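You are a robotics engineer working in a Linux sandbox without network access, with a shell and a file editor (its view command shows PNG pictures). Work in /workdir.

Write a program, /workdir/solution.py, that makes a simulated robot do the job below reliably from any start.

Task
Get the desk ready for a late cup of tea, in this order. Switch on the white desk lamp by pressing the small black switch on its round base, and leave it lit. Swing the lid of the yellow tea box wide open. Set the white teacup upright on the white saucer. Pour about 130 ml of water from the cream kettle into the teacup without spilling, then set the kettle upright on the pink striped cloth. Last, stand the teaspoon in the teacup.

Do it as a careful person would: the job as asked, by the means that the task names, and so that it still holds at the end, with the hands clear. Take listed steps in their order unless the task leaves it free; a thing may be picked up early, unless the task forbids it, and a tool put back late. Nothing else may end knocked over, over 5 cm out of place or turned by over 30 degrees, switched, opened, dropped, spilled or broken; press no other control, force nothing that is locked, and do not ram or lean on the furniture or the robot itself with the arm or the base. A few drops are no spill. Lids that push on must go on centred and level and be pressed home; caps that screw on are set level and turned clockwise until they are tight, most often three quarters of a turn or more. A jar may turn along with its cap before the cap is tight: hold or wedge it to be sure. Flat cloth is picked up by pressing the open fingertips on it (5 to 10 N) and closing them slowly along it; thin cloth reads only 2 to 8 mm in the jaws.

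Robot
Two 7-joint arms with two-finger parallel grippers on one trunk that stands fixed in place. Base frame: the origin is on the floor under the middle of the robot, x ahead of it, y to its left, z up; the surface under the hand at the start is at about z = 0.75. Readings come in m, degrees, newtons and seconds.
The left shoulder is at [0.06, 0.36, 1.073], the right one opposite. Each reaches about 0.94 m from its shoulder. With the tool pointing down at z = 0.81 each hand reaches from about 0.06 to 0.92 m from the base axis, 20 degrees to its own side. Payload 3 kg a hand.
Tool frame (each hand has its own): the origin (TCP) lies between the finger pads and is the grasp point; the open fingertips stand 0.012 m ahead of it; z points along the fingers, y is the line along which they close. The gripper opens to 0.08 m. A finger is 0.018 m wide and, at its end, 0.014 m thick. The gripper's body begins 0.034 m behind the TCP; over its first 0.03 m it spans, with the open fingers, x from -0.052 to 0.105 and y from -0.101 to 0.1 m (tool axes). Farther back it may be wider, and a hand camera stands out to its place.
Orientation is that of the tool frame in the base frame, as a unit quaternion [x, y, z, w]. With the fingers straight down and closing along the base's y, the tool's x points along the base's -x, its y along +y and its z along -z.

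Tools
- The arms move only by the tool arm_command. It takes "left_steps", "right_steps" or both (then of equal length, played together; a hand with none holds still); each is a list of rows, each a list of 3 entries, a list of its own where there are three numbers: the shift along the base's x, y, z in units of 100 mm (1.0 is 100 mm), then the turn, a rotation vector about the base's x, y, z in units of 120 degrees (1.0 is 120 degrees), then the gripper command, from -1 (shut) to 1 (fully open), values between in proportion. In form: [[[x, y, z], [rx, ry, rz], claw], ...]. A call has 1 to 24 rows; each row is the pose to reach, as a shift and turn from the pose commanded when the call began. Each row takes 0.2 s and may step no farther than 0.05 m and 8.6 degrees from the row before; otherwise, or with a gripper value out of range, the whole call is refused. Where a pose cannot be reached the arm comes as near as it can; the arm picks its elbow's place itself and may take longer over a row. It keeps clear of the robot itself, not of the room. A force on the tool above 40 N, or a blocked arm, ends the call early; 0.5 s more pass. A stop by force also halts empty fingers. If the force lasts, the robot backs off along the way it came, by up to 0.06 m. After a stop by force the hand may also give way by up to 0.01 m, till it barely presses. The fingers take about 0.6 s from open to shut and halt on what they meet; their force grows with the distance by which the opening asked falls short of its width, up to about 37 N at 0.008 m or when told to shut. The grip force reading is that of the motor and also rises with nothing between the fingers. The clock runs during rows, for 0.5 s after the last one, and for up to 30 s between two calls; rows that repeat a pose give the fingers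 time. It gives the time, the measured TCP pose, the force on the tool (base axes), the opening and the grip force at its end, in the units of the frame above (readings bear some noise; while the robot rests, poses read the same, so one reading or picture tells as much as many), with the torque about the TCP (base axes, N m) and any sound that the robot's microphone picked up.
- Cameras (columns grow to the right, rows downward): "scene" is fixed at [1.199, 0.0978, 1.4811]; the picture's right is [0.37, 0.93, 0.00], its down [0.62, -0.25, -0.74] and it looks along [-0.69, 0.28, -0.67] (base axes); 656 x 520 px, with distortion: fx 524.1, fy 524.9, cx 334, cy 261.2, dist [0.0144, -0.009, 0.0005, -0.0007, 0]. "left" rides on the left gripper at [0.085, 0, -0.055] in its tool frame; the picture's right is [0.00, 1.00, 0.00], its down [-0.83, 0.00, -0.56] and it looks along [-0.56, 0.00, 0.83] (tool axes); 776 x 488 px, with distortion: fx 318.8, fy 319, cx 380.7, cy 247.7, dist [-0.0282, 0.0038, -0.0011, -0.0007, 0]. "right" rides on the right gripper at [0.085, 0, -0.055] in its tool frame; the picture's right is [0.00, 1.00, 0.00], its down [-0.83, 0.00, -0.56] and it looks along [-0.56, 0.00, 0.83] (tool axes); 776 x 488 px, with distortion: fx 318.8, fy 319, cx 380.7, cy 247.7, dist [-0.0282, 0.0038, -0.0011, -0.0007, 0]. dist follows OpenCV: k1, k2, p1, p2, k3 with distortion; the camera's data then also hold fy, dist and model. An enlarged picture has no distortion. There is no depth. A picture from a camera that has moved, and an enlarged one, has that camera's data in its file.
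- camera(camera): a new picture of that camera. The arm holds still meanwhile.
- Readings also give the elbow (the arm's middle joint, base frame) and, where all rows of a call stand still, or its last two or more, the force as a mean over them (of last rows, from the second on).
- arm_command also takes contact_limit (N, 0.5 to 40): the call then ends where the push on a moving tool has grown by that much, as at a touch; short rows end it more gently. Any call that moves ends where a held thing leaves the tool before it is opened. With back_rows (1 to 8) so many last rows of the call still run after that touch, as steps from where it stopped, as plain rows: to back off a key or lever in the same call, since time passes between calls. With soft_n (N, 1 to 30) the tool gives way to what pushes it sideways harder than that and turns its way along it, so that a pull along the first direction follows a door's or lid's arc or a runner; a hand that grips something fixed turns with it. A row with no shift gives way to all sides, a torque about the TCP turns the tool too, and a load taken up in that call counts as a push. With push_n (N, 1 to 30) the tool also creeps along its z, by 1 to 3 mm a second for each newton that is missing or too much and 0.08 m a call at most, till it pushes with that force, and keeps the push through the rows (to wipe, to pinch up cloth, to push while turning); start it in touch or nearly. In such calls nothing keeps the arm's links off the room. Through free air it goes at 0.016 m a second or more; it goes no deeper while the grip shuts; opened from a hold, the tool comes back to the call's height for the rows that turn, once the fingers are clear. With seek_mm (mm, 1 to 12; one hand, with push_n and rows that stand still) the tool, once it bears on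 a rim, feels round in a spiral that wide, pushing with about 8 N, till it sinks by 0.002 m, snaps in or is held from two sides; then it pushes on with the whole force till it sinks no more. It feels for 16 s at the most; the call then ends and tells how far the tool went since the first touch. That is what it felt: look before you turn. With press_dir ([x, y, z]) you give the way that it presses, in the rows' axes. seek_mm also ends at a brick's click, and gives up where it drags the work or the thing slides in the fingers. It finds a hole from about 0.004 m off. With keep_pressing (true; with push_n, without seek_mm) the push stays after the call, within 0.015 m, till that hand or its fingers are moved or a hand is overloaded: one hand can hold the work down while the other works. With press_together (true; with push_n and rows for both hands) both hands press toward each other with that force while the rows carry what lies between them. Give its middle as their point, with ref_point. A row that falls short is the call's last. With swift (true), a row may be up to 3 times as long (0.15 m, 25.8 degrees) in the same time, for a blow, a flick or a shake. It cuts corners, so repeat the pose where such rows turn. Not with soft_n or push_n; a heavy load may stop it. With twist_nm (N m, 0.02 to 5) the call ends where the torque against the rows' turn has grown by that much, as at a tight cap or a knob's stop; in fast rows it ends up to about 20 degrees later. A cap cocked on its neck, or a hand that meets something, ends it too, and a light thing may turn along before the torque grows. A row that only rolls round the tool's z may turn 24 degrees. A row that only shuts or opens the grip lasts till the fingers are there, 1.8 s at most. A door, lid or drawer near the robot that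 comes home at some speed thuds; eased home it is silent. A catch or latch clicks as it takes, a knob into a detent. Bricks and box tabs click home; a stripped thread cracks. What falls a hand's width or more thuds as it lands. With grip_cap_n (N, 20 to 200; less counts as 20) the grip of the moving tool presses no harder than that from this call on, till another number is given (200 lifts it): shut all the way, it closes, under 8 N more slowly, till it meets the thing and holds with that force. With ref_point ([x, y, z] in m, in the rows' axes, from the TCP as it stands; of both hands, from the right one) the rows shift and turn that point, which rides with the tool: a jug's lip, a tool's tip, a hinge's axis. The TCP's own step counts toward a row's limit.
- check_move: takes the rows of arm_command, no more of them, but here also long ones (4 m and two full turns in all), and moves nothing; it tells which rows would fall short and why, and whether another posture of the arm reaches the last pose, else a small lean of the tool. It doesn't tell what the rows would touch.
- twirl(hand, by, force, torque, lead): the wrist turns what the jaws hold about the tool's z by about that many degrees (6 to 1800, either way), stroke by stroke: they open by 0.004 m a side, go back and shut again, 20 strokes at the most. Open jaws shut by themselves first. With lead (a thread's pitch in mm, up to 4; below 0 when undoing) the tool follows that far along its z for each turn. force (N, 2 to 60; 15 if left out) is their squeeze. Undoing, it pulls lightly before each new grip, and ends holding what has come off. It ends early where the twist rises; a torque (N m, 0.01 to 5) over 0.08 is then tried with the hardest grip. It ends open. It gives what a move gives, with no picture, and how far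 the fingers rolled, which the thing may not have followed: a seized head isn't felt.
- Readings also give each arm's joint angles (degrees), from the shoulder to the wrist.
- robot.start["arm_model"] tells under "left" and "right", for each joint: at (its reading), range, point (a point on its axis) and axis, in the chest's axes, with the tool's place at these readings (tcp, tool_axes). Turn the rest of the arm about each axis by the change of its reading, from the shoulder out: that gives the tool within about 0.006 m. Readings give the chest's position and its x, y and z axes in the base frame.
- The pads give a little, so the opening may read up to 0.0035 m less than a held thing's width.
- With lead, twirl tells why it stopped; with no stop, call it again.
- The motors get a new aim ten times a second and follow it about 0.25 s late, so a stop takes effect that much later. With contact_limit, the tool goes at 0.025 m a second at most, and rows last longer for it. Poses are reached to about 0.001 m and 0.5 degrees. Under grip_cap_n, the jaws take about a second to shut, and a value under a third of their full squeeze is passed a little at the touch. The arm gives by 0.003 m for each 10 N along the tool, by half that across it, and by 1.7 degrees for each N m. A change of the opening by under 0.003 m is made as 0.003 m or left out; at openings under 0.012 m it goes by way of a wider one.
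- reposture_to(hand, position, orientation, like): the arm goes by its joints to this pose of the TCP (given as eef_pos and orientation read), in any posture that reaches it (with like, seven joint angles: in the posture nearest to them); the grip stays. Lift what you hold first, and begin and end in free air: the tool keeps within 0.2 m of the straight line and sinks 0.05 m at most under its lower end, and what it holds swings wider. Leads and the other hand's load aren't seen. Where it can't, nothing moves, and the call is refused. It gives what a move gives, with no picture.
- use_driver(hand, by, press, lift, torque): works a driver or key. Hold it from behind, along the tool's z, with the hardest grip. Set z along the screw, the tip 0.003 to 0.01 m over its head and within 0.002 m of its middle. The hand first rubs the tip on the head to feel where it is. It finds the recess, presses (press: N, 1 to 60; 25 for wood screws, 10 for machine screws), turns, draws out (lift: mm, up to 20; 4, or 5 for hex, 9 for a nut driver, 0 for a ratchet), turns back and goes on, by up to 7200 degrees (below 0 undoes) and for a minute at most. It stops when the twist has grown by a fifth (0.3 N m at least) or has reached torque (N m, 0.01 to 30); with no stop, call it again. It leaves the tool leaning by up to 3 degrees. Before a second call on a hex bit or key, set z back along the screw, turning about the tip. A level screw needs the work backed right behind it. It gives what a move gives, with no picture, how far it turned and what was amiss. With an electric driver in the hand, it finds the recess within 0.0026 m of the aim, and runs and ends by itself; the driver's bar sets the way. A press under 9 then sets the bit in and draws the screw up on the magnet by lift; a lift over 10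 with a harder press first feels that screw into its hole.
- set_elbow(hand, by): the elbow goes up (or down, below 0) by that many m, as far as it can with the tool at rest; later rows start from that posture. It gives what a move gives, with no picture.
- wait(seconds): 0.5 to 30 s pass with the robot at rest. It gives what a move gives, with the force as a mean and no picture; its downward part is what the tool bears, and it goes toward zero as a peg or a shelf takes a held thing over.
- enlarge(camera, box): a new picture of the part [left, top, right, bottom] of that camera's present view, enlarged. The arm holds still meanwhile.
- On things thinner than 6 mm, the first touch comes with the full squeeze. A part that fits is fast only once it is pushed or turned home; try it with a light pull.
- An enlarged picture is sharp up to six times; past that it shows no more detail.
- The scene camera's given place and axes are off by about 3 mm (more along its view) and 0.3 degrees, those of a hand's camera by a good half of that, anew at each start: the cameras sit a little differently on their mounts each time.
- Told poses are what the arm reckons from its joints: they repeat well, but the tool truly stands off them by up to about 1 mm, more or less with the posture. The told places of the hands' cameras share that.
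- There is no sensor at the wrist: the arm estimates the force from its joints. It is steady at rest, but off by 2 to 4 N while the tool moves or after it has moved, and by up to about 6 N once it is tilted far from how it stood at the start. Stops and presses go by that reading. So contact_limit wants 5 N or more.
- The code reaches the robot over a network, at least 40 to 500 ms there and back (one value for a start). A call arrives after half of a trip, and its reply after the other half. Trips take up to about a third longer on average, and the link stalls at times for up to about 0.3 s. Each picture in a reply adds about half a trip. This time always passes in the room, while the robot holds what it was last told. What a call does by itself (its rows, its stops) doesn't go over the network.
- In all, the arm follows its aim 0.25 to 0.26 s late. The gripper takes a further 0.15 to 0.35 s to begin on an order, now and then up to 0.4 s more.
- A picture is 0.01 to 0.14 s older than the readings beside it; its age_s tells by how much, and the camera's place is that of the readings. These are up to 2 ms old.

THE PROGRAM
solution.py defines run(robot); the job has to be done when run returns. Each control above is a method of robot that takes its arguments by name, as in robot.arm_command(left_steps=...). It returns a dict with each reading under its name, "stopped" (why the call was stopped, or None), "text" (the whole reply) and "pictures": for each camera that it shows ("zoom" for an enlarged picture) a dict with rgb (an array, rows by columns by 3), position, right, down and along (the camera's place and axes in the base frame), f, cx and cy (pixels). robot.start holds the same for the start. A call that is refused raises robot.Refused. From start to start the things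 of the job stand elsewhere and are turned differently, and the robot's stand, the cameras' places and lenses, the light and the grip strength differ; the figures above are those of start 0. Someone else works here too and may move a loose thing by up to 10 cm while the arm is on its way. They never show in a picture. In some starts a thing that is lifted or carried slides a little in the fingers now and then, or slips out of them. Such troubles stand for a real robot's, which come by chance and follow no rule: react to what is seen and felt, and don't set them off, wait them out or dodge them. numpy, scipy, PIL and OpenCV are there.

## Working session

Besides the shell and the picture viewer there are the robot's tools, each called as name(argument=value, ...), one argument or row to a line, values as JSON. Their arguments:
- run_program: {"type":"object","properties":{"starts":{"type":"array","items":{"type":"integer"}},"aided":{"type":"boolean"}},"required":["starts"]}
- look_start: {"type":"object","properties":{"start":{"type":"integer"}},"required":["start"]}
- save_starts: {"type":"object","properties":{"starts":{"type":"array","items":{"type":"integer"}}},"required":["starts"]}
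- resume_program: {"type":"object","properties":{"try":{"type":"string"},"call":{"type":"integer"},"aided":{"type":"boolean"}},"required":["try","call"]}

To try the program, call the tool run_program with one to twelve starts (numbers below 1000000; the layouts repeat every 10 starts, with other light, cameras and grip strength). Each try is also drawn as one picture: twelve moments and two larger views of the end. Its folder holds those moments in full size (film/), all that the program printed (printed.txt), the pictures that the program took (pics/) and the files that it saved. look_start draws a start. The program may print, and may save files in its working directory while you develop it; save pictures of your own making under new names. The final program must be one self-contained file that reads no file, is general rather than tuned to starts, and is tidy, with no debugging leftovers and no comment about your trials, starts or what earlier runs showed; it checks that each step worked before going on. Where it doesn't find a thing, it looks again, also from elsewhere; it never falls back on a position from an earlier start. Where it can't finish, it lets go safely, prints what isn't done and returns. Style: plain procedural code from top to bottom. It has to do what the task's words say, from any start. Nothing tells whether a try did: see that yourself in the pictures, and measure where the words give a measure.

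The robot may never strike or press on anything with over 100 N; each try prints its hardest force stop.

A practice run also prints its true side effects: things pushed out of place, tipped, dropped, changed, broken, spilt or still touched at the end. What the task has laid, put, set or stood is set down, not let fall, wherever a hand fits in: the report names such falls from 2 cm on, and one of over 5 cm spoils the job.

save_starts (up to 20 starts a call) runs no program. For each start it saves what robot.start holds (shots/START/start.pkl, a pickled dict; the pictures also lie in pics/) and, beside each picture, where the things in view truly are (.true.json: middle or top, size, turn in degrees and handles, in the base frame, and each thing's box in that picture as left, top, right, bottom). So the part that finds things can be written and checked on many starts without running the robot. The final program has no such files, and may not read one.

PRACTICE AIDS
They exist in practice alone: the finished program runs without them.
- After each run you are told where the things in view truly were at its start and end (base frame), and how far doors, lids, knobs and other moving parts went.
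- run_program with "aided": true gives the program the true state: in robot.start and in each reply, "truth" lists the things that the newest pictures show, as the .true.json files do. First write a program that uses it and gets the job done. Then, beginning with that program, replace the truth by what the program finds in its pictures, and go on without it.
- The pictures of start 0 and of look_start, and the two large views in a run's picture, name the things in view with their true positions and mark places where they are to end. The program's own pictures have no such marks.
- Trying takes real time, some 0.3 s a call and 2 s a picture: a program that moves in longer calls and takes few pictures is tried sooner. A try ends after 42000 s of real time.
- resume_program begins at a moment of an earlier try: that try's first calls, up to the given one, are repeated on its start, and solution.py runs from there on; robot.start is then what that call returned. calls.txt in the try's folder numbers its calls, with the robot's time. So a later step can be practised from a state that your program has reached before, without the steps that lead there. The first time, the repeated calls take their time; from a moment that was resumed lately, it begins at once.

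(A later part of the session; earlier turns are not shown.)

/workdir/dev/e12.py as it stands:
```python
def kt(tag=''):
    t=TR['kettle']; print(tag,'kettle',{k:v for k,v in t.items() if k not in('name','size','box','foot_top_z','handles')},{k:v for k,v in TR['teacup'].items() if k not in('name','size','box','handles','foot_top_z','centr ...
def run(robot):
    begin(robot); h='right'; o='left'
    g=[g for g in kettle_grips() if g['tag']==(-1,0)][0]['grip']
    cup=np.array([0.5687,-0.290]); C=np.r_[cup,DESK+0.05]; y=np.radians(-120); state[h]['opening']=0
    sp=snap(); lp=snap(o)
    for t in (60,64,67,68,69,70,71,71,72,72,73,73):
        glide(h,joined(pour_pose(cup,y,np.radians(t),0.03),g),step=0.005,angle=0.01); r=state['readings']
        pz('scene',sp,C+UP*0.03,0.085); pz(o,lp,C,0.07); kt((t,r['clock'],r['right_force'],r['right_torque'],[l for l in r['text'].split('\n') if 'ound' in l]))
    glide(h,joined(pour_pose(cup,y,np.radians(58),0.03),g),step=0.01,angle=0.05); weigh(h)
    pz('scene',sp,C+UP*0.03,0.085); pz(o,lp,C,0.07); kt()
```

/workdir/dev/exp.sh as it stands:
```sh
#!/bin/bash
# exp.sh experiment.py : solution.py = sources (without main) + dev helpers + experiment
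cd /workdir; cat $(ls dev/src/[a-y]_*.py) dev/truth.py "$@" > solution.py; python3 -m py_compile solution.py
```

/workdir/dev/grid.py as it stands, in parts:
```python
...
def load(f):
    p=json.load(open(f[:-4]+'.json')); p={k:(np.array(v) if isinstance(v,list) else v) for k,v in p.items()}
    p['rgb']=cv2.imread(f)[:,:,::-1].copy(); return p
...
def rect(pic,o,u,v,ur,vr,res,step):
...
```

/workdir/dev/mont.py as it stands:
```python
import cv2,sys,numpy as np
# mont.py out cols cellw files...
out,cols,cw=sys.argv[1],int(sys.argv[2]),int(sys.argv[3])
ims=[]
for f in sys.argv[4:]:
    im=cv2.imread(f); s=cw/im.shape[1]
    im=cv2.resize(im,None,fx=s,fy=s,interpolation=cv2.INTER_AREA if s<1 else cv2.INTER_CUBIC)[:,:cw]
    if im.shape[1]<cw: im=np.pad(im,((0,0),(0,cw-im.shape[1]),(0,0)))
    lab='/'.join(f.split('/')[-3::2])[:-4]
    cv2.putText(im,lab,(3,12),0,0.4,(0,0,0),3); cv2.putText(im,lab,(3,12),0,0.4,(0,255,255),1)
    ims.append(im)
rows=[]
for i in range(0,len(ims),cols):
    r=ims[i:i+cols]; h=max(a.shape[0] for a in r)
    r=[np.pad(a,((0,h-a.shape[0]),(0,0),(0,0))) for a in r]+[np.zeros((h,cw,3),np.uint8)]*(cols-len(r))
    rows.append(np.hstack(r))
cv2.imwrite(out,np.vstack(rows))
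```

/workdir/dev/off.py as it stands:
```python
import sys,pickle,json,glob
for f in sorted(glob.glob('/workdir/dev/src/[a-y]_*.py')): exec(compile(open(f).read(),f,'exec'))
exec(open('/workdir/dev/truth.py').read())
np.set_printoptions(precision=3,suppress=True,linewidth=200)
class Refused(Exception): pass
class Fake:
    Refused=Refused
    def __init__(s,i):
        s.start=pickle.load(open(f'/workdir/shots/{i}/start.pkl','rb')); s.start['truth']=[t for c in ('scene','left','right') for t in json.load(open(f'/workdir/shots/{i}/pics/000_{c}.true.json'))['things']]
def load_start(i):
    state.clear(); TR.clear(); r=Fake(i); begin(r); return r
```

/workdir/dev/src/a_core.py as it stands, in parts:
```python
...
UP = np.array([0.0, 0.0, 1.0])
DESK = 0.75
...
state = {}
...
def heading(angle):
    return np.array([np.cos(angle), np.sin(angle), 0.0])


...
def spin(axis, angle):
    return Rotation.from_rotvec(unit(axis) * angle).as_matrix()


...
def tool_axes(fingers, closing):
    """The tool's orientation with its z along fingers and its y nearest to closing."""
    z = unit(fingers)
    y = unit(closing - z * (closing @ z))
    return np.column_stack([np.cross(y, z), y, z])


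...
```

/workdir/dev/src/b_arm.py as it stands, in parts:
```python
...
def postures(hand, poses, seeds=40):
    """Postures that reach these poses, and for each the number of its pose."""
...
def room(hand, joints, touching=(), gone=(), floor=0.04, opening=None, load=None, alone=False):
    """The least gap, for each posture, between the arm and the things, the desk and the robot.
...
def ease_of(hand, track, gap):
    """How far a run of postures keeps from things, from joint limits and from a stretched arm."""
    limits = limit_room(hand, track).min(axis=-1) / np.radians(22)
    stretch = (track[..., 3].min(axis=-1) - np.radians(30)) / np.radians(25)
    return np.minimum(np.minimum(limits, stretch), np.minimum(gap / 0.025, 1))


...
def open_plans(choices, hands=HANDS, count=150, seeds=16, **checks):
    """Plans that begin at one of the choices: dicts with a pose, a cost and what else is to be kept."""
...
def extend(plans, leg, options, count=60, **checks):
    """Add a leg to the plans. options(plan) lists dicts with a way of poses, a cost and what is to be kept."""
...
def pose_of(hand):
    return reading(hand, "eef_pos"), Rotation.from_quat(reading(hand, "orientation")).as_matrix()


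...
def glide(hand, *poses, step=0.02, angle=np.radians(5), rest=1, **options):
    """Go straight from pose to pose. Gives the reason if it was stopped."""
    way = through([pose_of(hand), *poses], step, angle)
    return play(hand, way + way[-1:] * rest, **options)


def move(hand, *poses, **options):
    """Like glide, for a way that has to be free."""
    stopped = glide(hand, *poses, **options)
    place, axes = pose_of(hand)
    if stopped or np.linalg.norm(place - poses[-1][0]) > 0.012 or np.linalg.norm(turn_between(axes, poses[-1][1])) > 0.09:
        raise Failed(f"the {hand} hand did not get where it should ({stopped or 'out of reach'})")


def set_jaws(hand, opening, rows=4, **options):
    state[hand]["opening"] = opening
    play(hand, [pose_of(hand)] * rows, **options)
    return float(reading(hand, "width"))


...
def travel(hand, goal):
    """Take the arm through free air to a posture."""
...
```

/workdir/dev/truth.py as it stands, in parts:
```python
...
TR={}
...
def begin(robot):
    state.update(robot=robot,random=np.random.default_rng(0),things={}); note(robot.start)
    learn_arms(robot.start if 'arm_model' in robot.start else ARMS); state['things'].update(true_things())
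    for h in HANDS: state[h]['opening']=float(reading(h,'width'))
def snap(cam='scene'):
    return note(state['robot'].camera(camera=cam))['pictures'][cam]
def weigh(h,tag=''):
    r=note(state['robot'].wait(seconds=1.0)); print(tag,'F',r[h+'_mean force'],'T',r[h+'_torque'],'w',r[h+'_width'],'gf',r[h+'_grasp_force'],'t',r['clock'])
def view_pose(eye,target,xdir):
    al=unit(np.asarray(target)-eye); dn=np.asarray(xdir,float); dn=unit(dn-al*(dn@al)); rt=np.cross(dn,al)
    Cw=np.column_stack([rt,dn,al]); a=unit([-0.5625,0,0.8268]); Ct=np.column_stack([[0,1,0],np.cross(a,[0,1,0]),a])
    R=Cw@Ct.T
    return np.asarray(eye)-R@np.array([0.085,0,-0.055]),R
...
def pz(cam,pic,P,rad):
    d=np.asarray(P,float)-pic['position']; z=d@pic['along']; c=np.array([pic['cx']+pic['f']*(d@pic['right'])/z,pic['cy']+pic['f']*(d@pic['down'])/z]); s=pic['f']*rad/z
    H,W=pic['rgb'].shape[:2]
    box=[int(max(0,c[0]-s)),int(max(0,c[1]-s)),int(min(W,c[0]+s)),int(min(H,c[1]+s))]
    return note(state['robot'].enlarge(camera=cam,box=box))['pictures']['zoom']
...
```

resume_program(
  try="020_start2",
  call=55,
  aided=true,
)

```text
start 2: the program ran to its end; ended at 126 s after 42 calls; force stops 0; side effects: kettle tipped; kettle is still touched; picture: runs/022_start2/film.png
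truly, at the start (base frame, m): desk lamp switch middle [0.893, -0.166, 0.772], slid to -0.0 (shut 0.0, open 0.002); tea box lid middle [0.649, -0.12, 0.8], turned to -0.0 degrees (shut 0.0, open 115.0); teacup middle [0.485, -0.103, 0.781], turned 21.0 degrees; saucer middle [0.57, -0.29, 0.76], turned -90.0 degrees; kettle middle [0.391, -0.29, 0.848], turned 0.0 degrees; dish cloth middle [0.41, -0.5, 0.753], its own corners [[0.334, -0.423, 0.751], [0.333, -0.43, 0.753], [0.337, -0.429, 0.754], [0.341, -0.426, 0.756]], 27% lying open; teaspoon middle [0.6, -0.44, 0.757], turned 90.0 degrees; kettle lid middle [0.363, -0.289, 0.949], turned to -0.0 degrees (shut 0.0, open 82.0); kettle switch middle [0.415, -0.387, 0.772], turned to -0.0 degrees (shut 0.0, open 14.0); scale power key middle [0.588, -0.554, 0.766], slid to -0.0 (shut 0.0, open 0.002); tea box middle [0.65, -0.12, 0.774], turned -90.0 degrees
truly, at the end (base frame, m): desk lamp switch middle [0.893, -0.166, 0.772], slid to -0.0 (shut 0.0, open 0.002); tea box lid middle [0.649, -0.12, 0.8], turned to -0.0 degrees (shut 0.0, open 115.0); teacup middle [0.581, -0.286, 0.787], turned 19.0 degrees; saucer middle [0.57, -0.29, 0.76], turned -90.0 degrees; kettle middle [0.492, -0.433, 0.927], turned -125.0 degrees; dish cloth middle [0.41, -0.5, 0.753], its own corners [[0.334, -0.423, 0.751], [0.333, -0.43, 0.753], [0.337, -0.429, 0.754], [0.341, -0.426, 0.756]], 27% lying open; teaspoon middle [0.6, -0.44, 0.757], turned 90.0 degrees; kettle lid middle [0.538, -0.343, 0.955], turned to -0.0 degrees (shut 0.0, open 82.0); kettle switch middle [0.372, -0.458, 0.902], turned to -0.0 degrees (shut 0.0, open 14.0); tea box middle [0.65, -0.12, 0.774], turned -90.0 degrees; game console middle [0.74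, -0.31, 0.767], turned -90.0 degrees; scale power key middle [0.588, -0.554, 0.766], slid to -0.0 (shut 0.0, open 0.002); scale tare key middle [0.573, -0.665, 0.766], slid to -0.0 (shut 0.0, open 0.002); desk scale middle [0.656, -0.62, 0.759], turned -98.0 degrees; desk lamp middle [0.89, -0.081, 0.978], turned -145.0 degrees; wallet middle [0.775, -0.45, 0.759], turned -78.0 degrees
truly, parts that move: desk lamp switch slides from 0 (shut) to 2 (open) mm: -0 at the start, -0 to -0 on the way, -0 at the end; tea box lid turns from 0 (shut) to 115 (open) degrees: -0 at the start, -0 to -0 on the way, -0 at the end; kettle lid turns from 0 (shut) to 82 (open) degrees: -0 at the start, -0 to -0 on the way, -0 at the end; kettle switch turns from 0 (shut) to 14 (open) degrees: -0 at the start, -0 to -0 on the way, -0 at the end; scale power key slides from 0 (shut) to 2 (open) mm: -0 at the start, -0 to -0 on the way, -0 at the end; scale tare key slides from 0 (shut) to 2 (open) mm: -0 at the start, -0 to -0 on the way, -0 at the end
(60, 99.7, [-1.2, 3.3, -15.8], [0.04, 0.09, 0.22], []) kettle {'centre': [0.492, -0.433, 0.926], 'yaw': -126.0, 'tilt': 61} {}
(64, 102.7, [-1.6, 2.3, -16.1], [0.05, -0.03, 0.07], []) kettle {'centre': [0.495, -0.429, 0.924], 'yaw': -126.0, 'tilt': 65} {}
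(67, 105.2, [-1.9, 2.1, -15.4], [0.07, -0.19, 0.07], []) kettle {'centre': [0.496, -0.426, 0.921], 'yaw': -128.0, 'tilt': 68} {}
(68, 107.0, [-1.6, 2.2, -16.1], [0.24, -0.1, -0.02], []) kettle {'centre': [0.496, -0.425, 0.921], 'yaw': -127.0, 'tilt': 69} {}
(69, 108.9, [-0.4, 1.5, -16.0], [0.21, -0.09, 0.09], []) kettle {'centre': [0.497, -0.424, 0.92], 'yaw': -127.0, 'tilt': 70} {}
(70, 110.7, [-3.0, 1.8, -15.7], [0.25, -0.01, -0.09], []) kettle {'centre': [0.498, -0.422, 0.92], 'yaw': -128.0, 'tilt': 71} {}
(71, 112.6, [-1.2, 1.8, -15.8], [0.21, -0.09, 0.11], []) kettle {'centre': [0.5, -0.421, 0.918], 'yaw': -129.0, 'tilt': 72} {}
(71, 114.2, [-2.3, 2.4, -15.4], [0.19, 0.0, 0.05], []) kettle {'centre': [0.498, -0.421, 0.919], 'yaw': -127.0, 'tilt': 72} {}
(72, 116.3, [-2.1, 1.9, -15.4], [0.26, -0.04, 0.05], []) kettle {'centre': [0.5, -0.421, 0.917], 'yaw': -130.0, 'tilt': 73} {}
(72, 118.0, [-1.1, 1.0, -15.4], [0.33, 0.04, 0.11], []) kettle {'centre': [0.499, -0.419, 0.917], 'yaw': -128.0, 'tilt': 73} {}
(73, 119.8, [-1.4, 1.8, -15.9], [0.35, 0.09, -0.1], []) kettle {'centre': [0.5, -0.419, 0.92], 'yaw': -130.0, 'tilt': 74} {}
(73, 121.5, [-2.3, 2.9, -14.6], [0.27, -0.14, 0.04], []) kettle {'centre': [0.5, -0.419, 0.918], 'yaw': -129.0, 'tilt': 74} {}
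 F [-1.22, 1.84, -15.2] T [-0.11, 0.21, 0.07] w 0.0227 gf 38.1 t 125.8
 kettle {'centre': [0.492, -0.433, 0.927], 'yaw': -125.0, 'tilt': 59} {}
```

```bash
cd /workdir; python3 dev/mont.py view/m.png 4 480 $(ls runs/022_start2/pics/*zoom.png | tail -16 | sed -n '1,4p;7,8p;11,16p')
```

```text
(no output)
```

View /workdir/view/m.png

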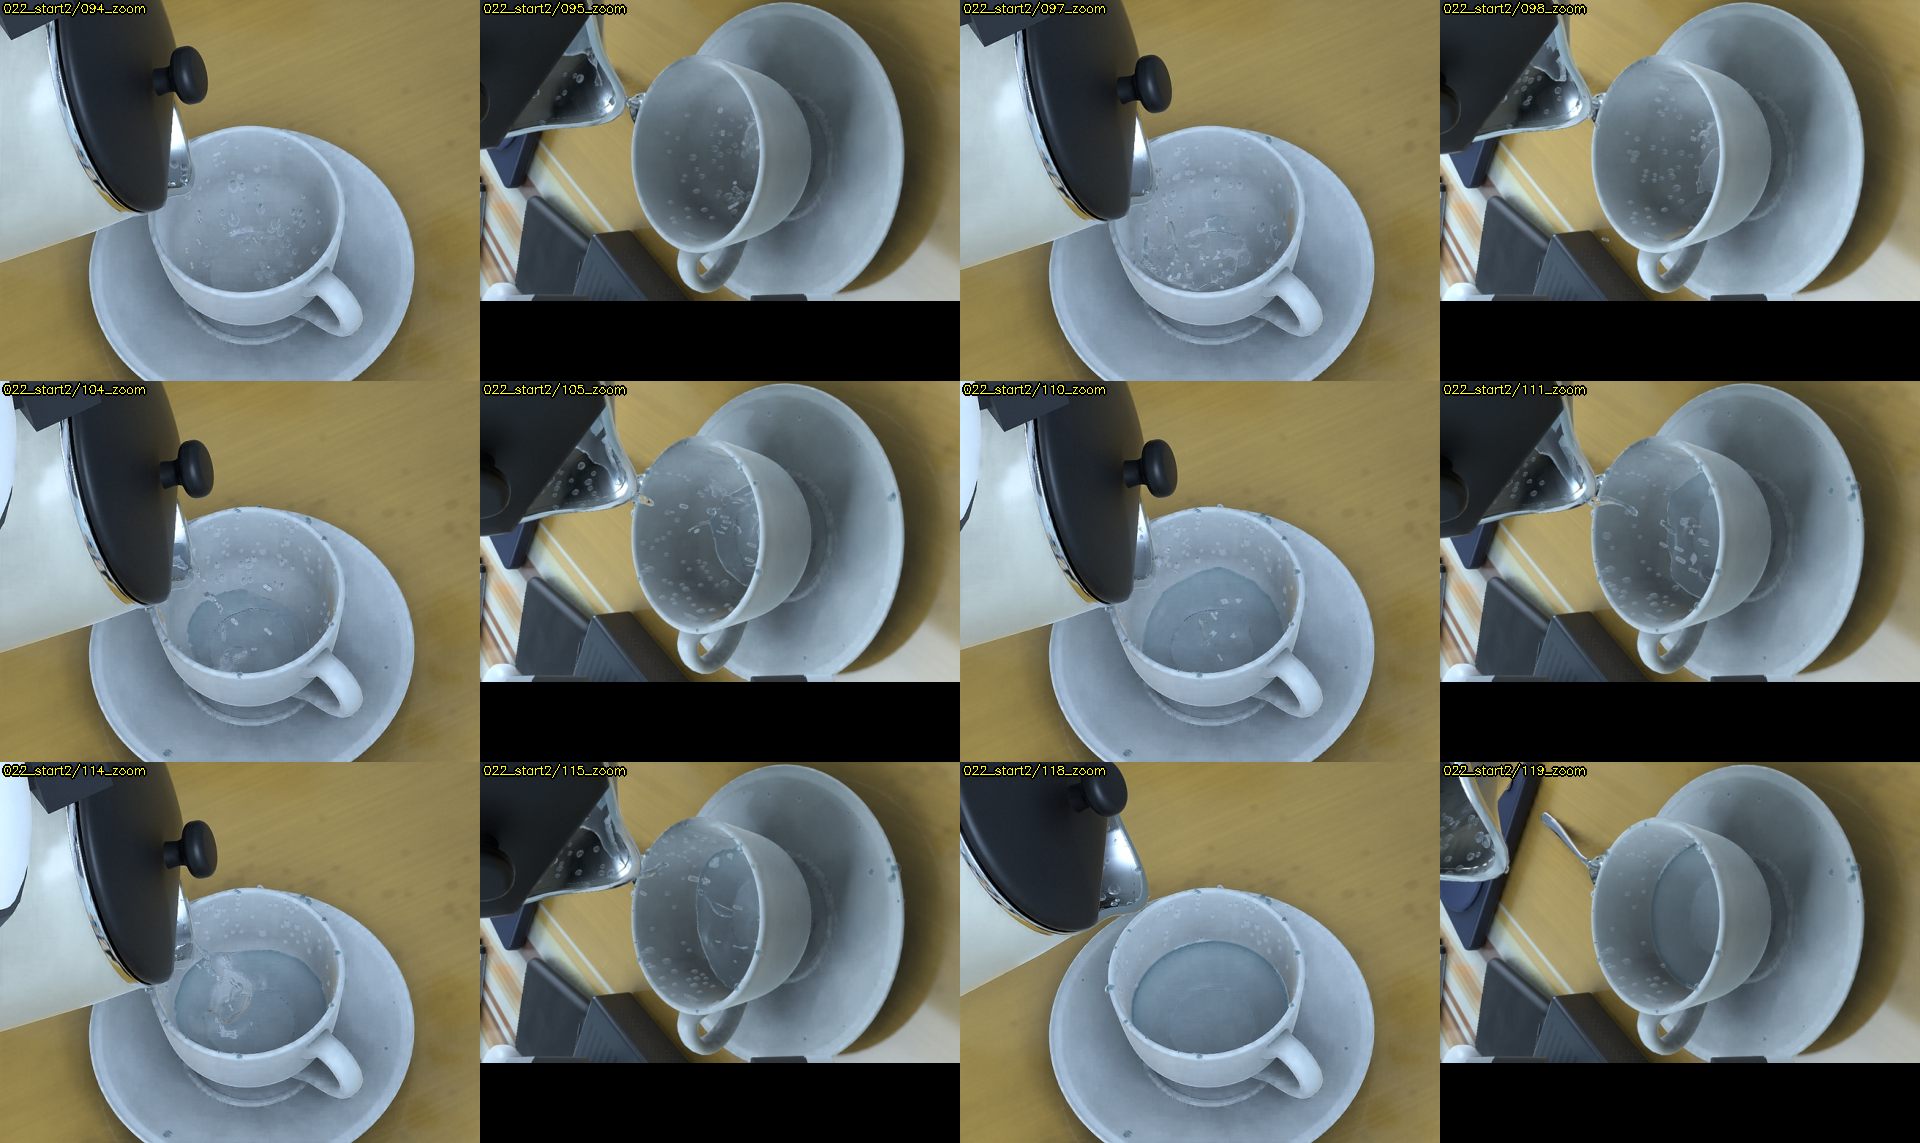

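```bash
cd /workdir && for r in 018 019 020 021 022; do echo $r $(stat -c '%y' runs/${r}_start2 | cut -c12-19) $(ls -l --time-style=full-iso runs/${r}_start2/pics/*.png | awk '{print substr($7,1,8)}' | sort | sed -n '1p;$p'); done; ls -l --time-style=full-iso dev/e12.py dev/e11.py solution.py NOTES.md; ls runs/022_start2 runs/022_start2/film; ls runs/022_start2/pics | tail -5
```

```text
018 03:52:15 00:00:00 00:00:00
019 04:05:17 00:00:00 00:00:00
020 04:12:58 00:00:00 00:00:00
021 04:44:24 00:00:00 00:00:00
022 05:36:20 00:00:00 00:00:00
-rw-r--r-- 1 agent agent  4080 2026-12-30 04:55:23.192385715 +0000 NOTES.md
-rw-r--r-- 1 agent agent  1467 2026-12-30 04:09:45.076647003 +0000 dev/e11.py
-rw-r--r-- 1 agent agent   969 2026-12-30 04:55:23.125201775 +0000 dev/e12.py
-rw-r--r-- 1 agent agent 33716 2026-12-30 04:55:23.132385713 +0000 solution.py
runs/022_start2:
calls.txt
film
film.png
pics
printed.txt
solution.py

runs/022_start2/film:
00_95s.png
01_97s.png
02_97s.png
03_103s.png
04_103s.png
05_109s.png
06_109s.png
07_115s.png
08_115s.png
09_121s.png
10_121s.png
11_126s.png
115_zoom.png
118_zoom.json
118_zoom.png
119_zoom.json
119_zoom.png
```

View /workdir/runs/022_start2/pics/118_zoom.png

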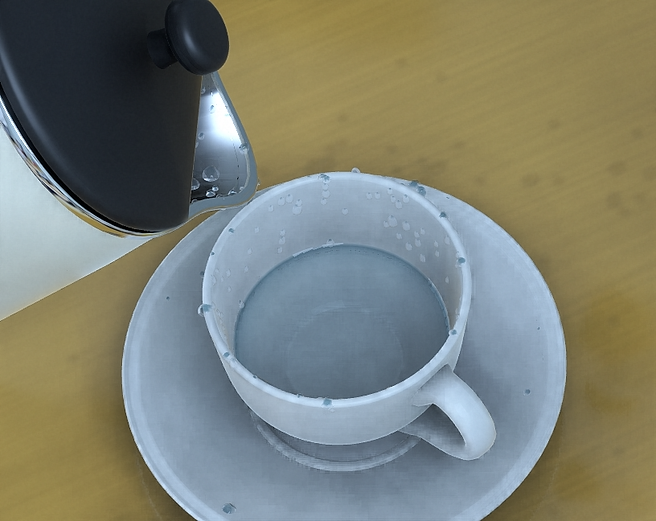

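```bash
cd /workdir
cat > dev/e13.py <<'E'
def run(robot):
    begin(robot); sw=np.r_[state['things']['switch'][0],DESK+0.025]; lamp,ly=state['things']['lamp']
    ch=[]
    for lean in (0,15,30,45):
        for a in np.radians(np.arange(0,360,30)):
          for sg in (1,-1):
            f=-UP*np.cos(np.radians(lean))+heading(a)*np.sin(np.radians(lean)); R=tool_axes(f,sg*heading(a+np.pi/2))
            tip=f*0.012+(R[:,0]*0.007*-np.sign(R[2,0]) if lean else 0)
            ch.append(dict(pose=(sw-tip-f*0.08,R),at=(sw-tip+UP*0.004,R),cost=0.005*lean,tag=(lean,a,sg)))
    plans=extend(open_plans(ch,opening=0,seeds=8),'in',lambda p:[dict(way=[p['at']])],touching=('lamp base',),floor=None,opening=0)
    p=plans[0]; h=p['hand']; print(h,p['tag'],p['ease'],p['cost']); set_jaws(h,0); travel(h,p['first']); snap(h); sp=snap(); pz('scene',sp,sw,0.04)
    move(h,p['at'],step=0.015); weigh(h)
    for lim in (8,16,28):
        print(glide(h,(p['at'][0]-UP*0.018,p['at'][1]),step=0.002,contact_limit=lim)); snap(); r=state['readings']
        print(lim,pose_of(h)[0]-p['at'][0],r[h+'_force'],[l for l in r['text'].split('\n') if ':' not in l or 'ound' in l],TR['desk lamp switch']['now'],[k for k in r if not k.startswith(('left','right'))])
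        move(h,p['at']); r=state['readings']; snap(); print('   up',[l for l in r['text'].split('\n') if ':' not in l or 'ound' in l],TR['desk lamp switch']['now'])
    move(h,p['pose'][0:2] if False else (p['at'][0]-p['at'][1][:,2]*0.08,p['at'][1])); snap(h)
    # spoon into the cup where it stands
    c,yaw=state['things']['spoon']; s=heading(yaw); c=np.r_[c,DESK]; sp=snap(); pz('scene',sp,c,0.09)
    o='right' if c[1]<0 else 'left'
    for el,d in ((90,0.18),(25,0.25)):
        ch=[dict(pose=view_pose(c+d*(sg*np.cross(UP,s)*np.cos(np.radians(el))+UP*np.sin(np.radians(el))),c,dn)) for sg in (1,-1) for dn in (UP+0.01*s,np.cross(UP,s)+0.01*UP,-np.cross(UP,s)+0.01*UP,s,-s)]
        v=open_plans(ch,hands=(o,)); 
        if v: travel(o,v[0]['first']); pz(o,snap(o),c,0.085)
    print(TR['teaspoon'])
E
dev/exp.sh dev/e13.py
```

```text
(no output)
```

run_program(
  starts=[3],
  aided=true,
)

```text
start 3: the program ran to its end; ended at 34 s after 32 calls; force stops 0; side effects: none; picture: runs/023_start3/film.png
truly, at the start (base frame, m): desk lamp switch middle [0.943, -0.217, 0.772], slid to -0.0 (shut 0.0, open 0.002); tea box lid middle [0.699, -0.17, 0.8], turned to -0.0 degrees (shut 0.0, open 115.0); teacup middle [0.333, -0.147, 0.781], turned 69.0 degrees; saucer middle [0.62, -0.34, 0.76], turned -90.0 degrees; kettle middle [0.441, -0.34, 0.848], turned 0.0 degrees; dish cloth middle [0.46, -0.55, 0.753], its own corners [[0.384, -0.473, 0.751], [0.383, -0.48, 0.753], [0.387, -0.479, 0.754], [0.391, -0.476, 0.756]], 27% lying open; teaspoon middle [0.618, -0.494, 0.757], turned 32.0 degrees; kettle lid middle [0.413, -0.34, 0.949], turned to -0.0 degrees (shut 0.0, open 82.0); kettle switch middle [0.465, -0.437, 0.772], turned to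 -0.0 degrees (shut 0.0, open 14.0); tea box middle [0.7, -0.17, 0.774], turned -90.0 degrees
truly, at the end (base frame, m): desk lamp switch middle [0.943, -0.217, 0.772], slid to -0.0 (shut 0.0, open 0.002); tea box lid middle [0.699, -0.17, 0.8], turned to -0.0 degrees (shut 0.0, open 115.0); teacup middle [0.333, -0.147, 0.781], turned 69.0 degrees; saucer middle [0.62, -0.34, 0.76], turned -90.0 degrees; kettle middle [0.441, -0.34, 0.848], turned 0.0 degrees; dish cloth middle [0.46, -0.55, 0.753], its own corners [[0.384, -0.473, 0.751], [0.383, -0.48, 0.753], [0.387, -0.479, 0.754], [0.391, -0.476, 0.756]], 27% lying open; teaspoon middle [0.618, -0.494, 0.757], turned 32.0 degrees; scale power key middle [0.638, -0.604, 0.766], slid to -0.0 (shut 0.0, open 0.002); desk scale middle [0.705, -0.671, 0.759], turned -98.0 degrees; wallet middle [0.825, -0.5, 0.759], turned -78.0 degrees; clear gel pen cap middle [0.882, -0.739, 0.756], turned 101.0 degrees; black gel pen middle [0.925, -0.671, 0.755], turned -161.0 degrees; black gel pen cap middle [0.873, -0.758, 0.756], turned -61.0 degrees; clear gel pen middle [0.923, -0.687, 0.755], turned -161.0 degrees; clear gel pen middle [0.922, -0.705, 0.755], turned -157.0 degrees; computer mouse middle [0.935, -0.53, 0.769], turned -28.0 degrees
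truly, parts that move: desk lamp switch slides from 0 (shut) to 2 (open) mm: -0 at the start, -0 to -0 on the way, -0 at the end; tea box lid turns from 0 (shut) to 115 (open) degrees: -0 at the start, -0 to -0 on the way, -0 at the end; kettle lid turns from 0 (shut) to 82 (open) degrees: -0 at the start, -0 to -0 on the way, -0 at the end; kettle switch turns from 0 (shut) to 14 (open) degrees: -0 at the start, -0 to -0 on the way, 0 at the end; scale power key slides from 0 (shut) to 2 (open) mm: -0 at the start, -0 to -0 on the way, -0 at the end; scale tare key slides from 0 (shut) to 2 (open) mm: -0 at the start, -0 to -0 on the way, -0 at the end
right (45, np.float64(0.0), 1) 0.016348352764225804 0.33091694325808924
 F [-0.64, 0.05, 1.11] T [-0.14, 0.22, -0.07] w 0.0 gf 17.9 t 10.9
stopped in row 6 (right hand): the arm was blocked (forearm on something outside); the commanded pose is now the measured one
8 [0.00273553 0.0021     0.01306497] [0.4, -1.3, 0.1] ['the right forearm leant on something, up to 44 N'] -0.0 ['stopped', 'text', 'clock', 'the right forearm leant on something, up to 44 N', 'chest position', 'chest axes', 'hardest press of base, trunk or arm so far', 'stops so far', 'stopped in row 6 (right hand)', 'truth', 'pictures']
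   up [] -0.0
stopped in row 6 (right hand): the arm was blocked (forearm on something outside); the commanded pose is now the measured one
16 [0.00313553 0.0018     0.01476497] [0.4, -0.1, 1.6] ['the right forearm leant on something, up to 42 N'] -0.0 ['stopped', 'text', 'clock', 'the right forearm leant on something, up to 42 N', 'chest position', 'chest axes', 'hardest press of base, trunk or arm so far', 'stops so far', 'stopped in row 6 (right hand)', 'truth', 'pictures']
   up [] -0.0
stopped in row 6 (right hand): the arm was blocked (forearm on something outside); the commanded pose is now the measured one
28 [0.00363553 0.0018     0.01446497] [-0.1, -1.1, -1.9] ['the right forearm leant on something, up to 44 N'] -0.0 ['stopped', 'text', 'clock', 'the right forearm leant on something, up to 44 N', 'chest position', 'chest axes', 'hardest press of base, trunk or arm so far', 'stops so far', 'stopped in row 6 (right hand)', 'truth', 'pictures']
   up [] -0.0
{'name': 'teaspoon', 'centre': [0.618, -0.494, 0.757], 'size': [0.14, 0.029, 0.014], 'yaw': 32.0, 'tilt': 0, 'foot_top_z': [0.75, 0.764], 'handles': [[0.602, -0.504, 0.757]]}
```

```bash
cd /workdir && ls runs/023_start3/film runs/023_start3/pics/*.png | tr '\n' ' '; python3 dev/mont.py view/m.png 3 600 runs/023_start3/pics/00[4-7]_*.png runs/023_start3/pics/010*.png $(ls runs/023_start3/pics/*zoom.png | tail -3)
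```

```text
runs/023_start3/pics/000_left.png runs/023_start3/pics/000_right.png runs/023_start3/pics/000_scene.png runs/023_start3/pics/005_right.png runs/023_start3/pics/006_scene.png runs/023_start3/pics/007_zoom.png runs/023_start3/pics/012_scene.png runs/023_start3/pics/014_scene.png runs/023_start3/pics/016_scene.png runs/023_start3/pics/018_scene.png runs/023_start3/pics/020_scene.png runs/023_start3/pics/022_scene.png runs/023_start3/pics/024_right.png runs/023_start3/pics/025_scene.png runs/023_start3/pics/026_zoom.png runs/023_start3/pics/029_right.png runs/023_start3/pics/030_zoom.png runs/023_start3/pics/034_right.png runs/023_start3/pics/035_zoom.png  runs/023_start3/film: 00_0s.png 01_7s.png 02_7s.png 03_14s.png 04_14s.png 05_15s.png 06_19s.png 07_21s.png 08_23s.png 09_25s.png 10_31s.png 11_34s.png [ WARN:0@0.055] global loadsave.cpp:275 findDecoder imread_('runs/023_start3/pics/010*.png'): can't open/read file: check file path/integrity
Traceback (most recent call last):
  File "/workdir/dev/mont.py", line 6, in <module>
    im=cv2.imread(f); s=cw/im.shape[1]
                           ^^^^^^^^
AttributeError: 'NoneType' object has no attribute 'shape'
```

View /workdir/view/m.png

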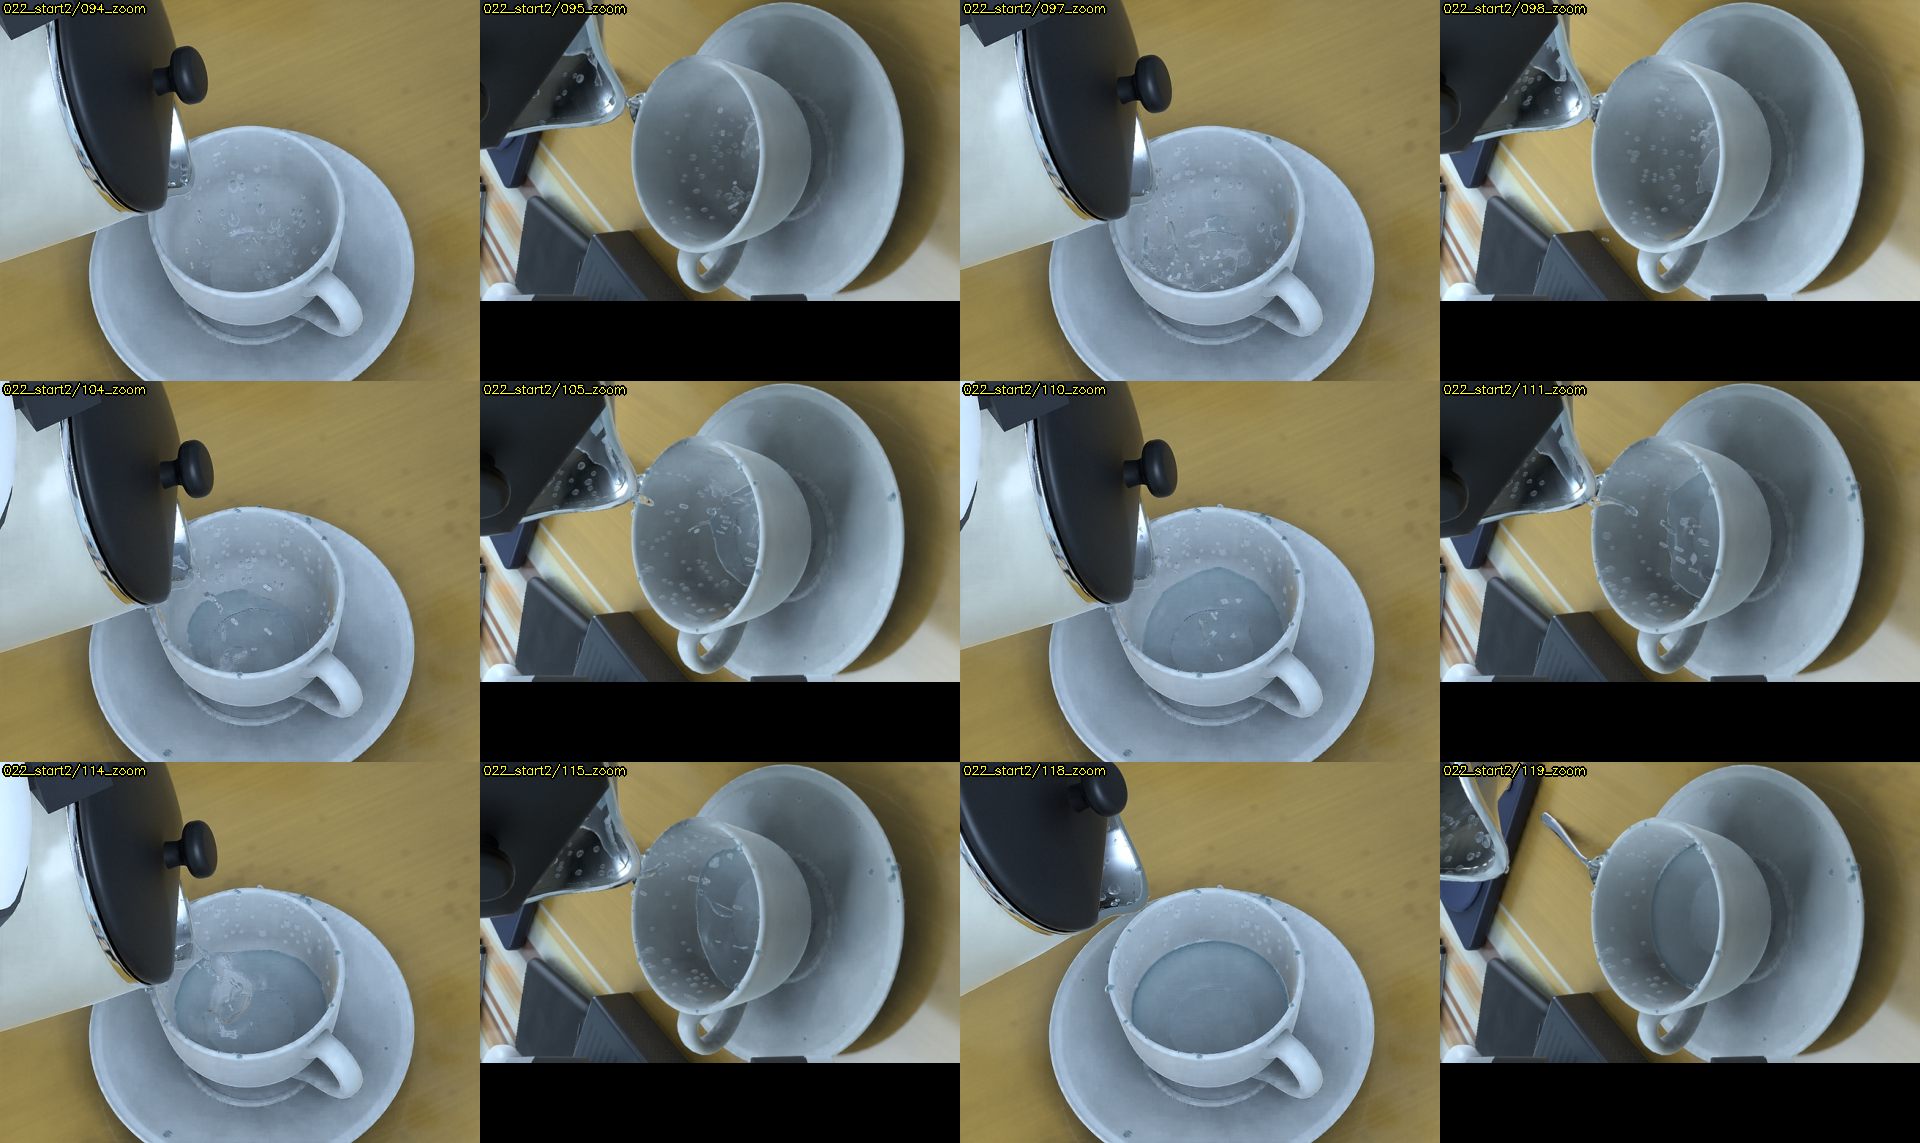

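```bash
cd /workdir && P=runs/023_start3/pics; python3 dev/mont.py view/m.png 3 560 $P/012_scene.png $P/005_right.png $P/026_zoom.png $P/030_zoom.png $P/035_zoom.png $P/007_zoom.png
```

```text
(no output)
```

View /workdir/view/m.png

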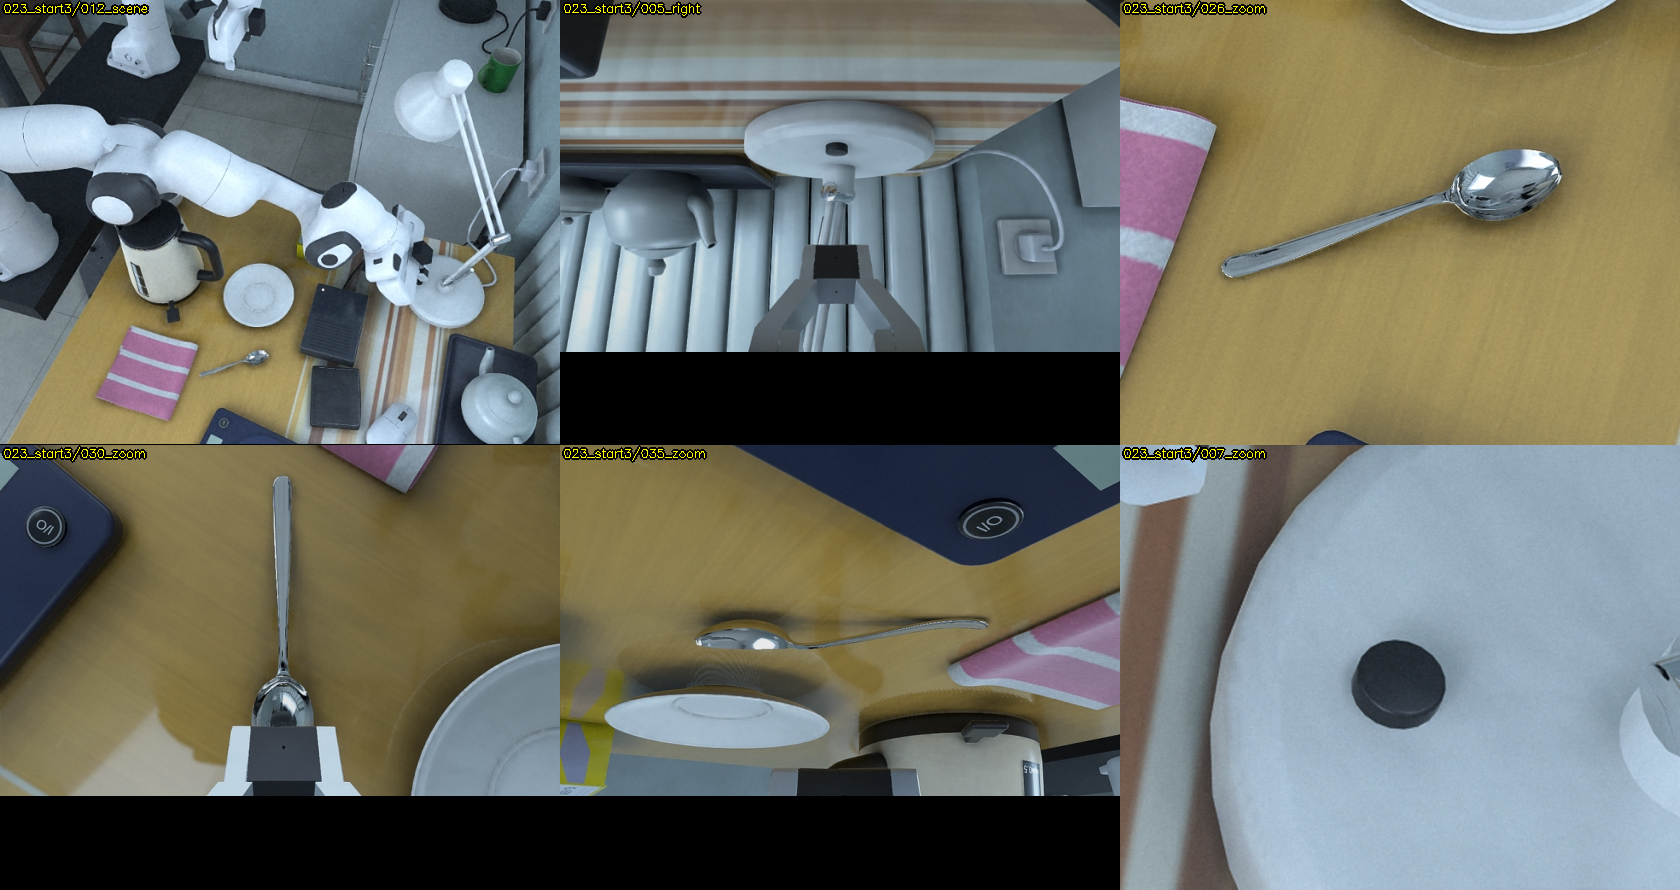

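```bash
cd /workdir && cat > /tmp/t.py <<'E'
exec(open('/workdir/dev/off.py').read())
r=load_start(3); h='right'
sw=np.r_[state['things']['switch'][0],DESK+0.025]
for lean in (30,40,45,50,55,60,65,70):
  best=[]
  for a in np.radians(np.arange(-30,61,15)):
    for roll in (0,30,-30,180):
      f=-UP*np.cos(np.radians(lean))+heading(a)*np.sin(np.radians(lean)); R=spin(f,np.radians(roll))@tool_axes(f,-heading(a+np.pi/2))
      q,_=postures(h,[(sw-f*0.012+UP*0.005,R)],60)
      if len(q)==0: continue
      g=room(h,q,touching=('lamp base',),floor=None,opening=0); gk=room(h,q,touching=('lamp base',),floor=None,opening=0,gone=('kettle',))
      e=ease_of(h,q[:,None],g); i=e.argmax(); best.append((e[i].round(2),int(np.degrees(a)),roll,g[i].round(3),gk[i].round(3),np.degrees(q[i]).round().tolist(),R[2,0].round(1)))
  for b in sorted(best,reverse=True)[:2]: print(lean,*b)
E
python3 /tmp/t.py
cat > /tmp/g.py <<'E'
import sys; sys.path.insert(0,'/workdir/dev'); from grid import *
c=np.array([0.618,-0.494,0.75]); a=np.radians(32); s=np.array([np.cos(a),np.sin(a),0]); n=np.cross([0,0,1],s)
P='/workdir/runs/023_start3/pics/'
i1=rect(load(P+'035_zoom.png'),c,s,[0,0,1],(-0.08,0.08),(-0.01,0.025),0.00012,0.005)
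i2=rect(load(P+'026_zoom.png'),c+[0,0,0.009],s,n,(-0.08,0.08),(-0.025,0.025),0.00012,0.005)
i3=rect(load(P+'030_zoom.png'),c+[0,0,0.005],s,n,(-0.08,0.08),(-0.02,0.02),0.00012,0.005)
cv2.imwrite('/workdir/view/m.png',np.vstack([i1,i2,i3]))
E
python3 /tmp/g.py
```

```text
40 0.54 0 -30 0.013 0.022 [16.0, 81.0, -13.0, 44.0, 4.0, 16.0, -196.0] 0.6
40 0.49 0 30 0.012 0.012 [22.0, 84.0, -27.0, 42.0, 29.0, 18.0, -147.0] 0.6
45 0.55 0 30 0.017 0.017 [26.0, 87.0, -34.0, 44.0, 45.0, 13.0, -154.0] 0.6
45 0.45 14 -30 0.013 0.022 [23.0, 85.0, -28.0, 41.0, 66.0, 17.0, 109.0] 0.6
50 0.39 14 -30 0.011 0.021 [-154.0, -88.0, 144.0, 40.0, 86.0, 16.0, 98.0] 0.7
50 0.37 29 -30 0.009 0.021 [17.0, 83.0, -17.0, 40.0, 79.0, 23.0, 75.0] 0.7
55 0.42 29 -30 0.013 0.016 [20.0, 84.0, -25.0, 40.0, 100.0, 24.0, 63.0] 0.7
55 0.28 14 -30 0.007 0.013 [-152.0, -92.0, 137.0, 37.0, 106.0, 14.0, 87.0] 0.7
60 0.46 29 0 0.012 0.015 [22.0, 85.0, -30.0, 42.0, 118.0, 26.0, 83.0] 0.9
60 0.39 29 -30 0.01 0.01 [22.0, 85.0, -31.0, 42.0, 118.0, 27.0, 53.0] 0.8
65 0.34 29 0 0.009 0.009 [18.0, 83.0, -21.0, 42.0, 122.0, 25.0, 69.0] 0.9
65 0.1 29 30 0.003 0.003 [17.0, 82.0, -17.0, 41.0, 119.0, 24.0, 98.0] 0.8
70 0.03 29 0 0.001 0.001 [-152.0, -88.0, 135.0, 46.0, 150.0, 35.0, 68.0] 0.9
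70 0.03 -14 0 0.001 0.001 [25.0, 87.0, -40.0, 40.0, -75.0, 13.0, -54.0] 0.9
```

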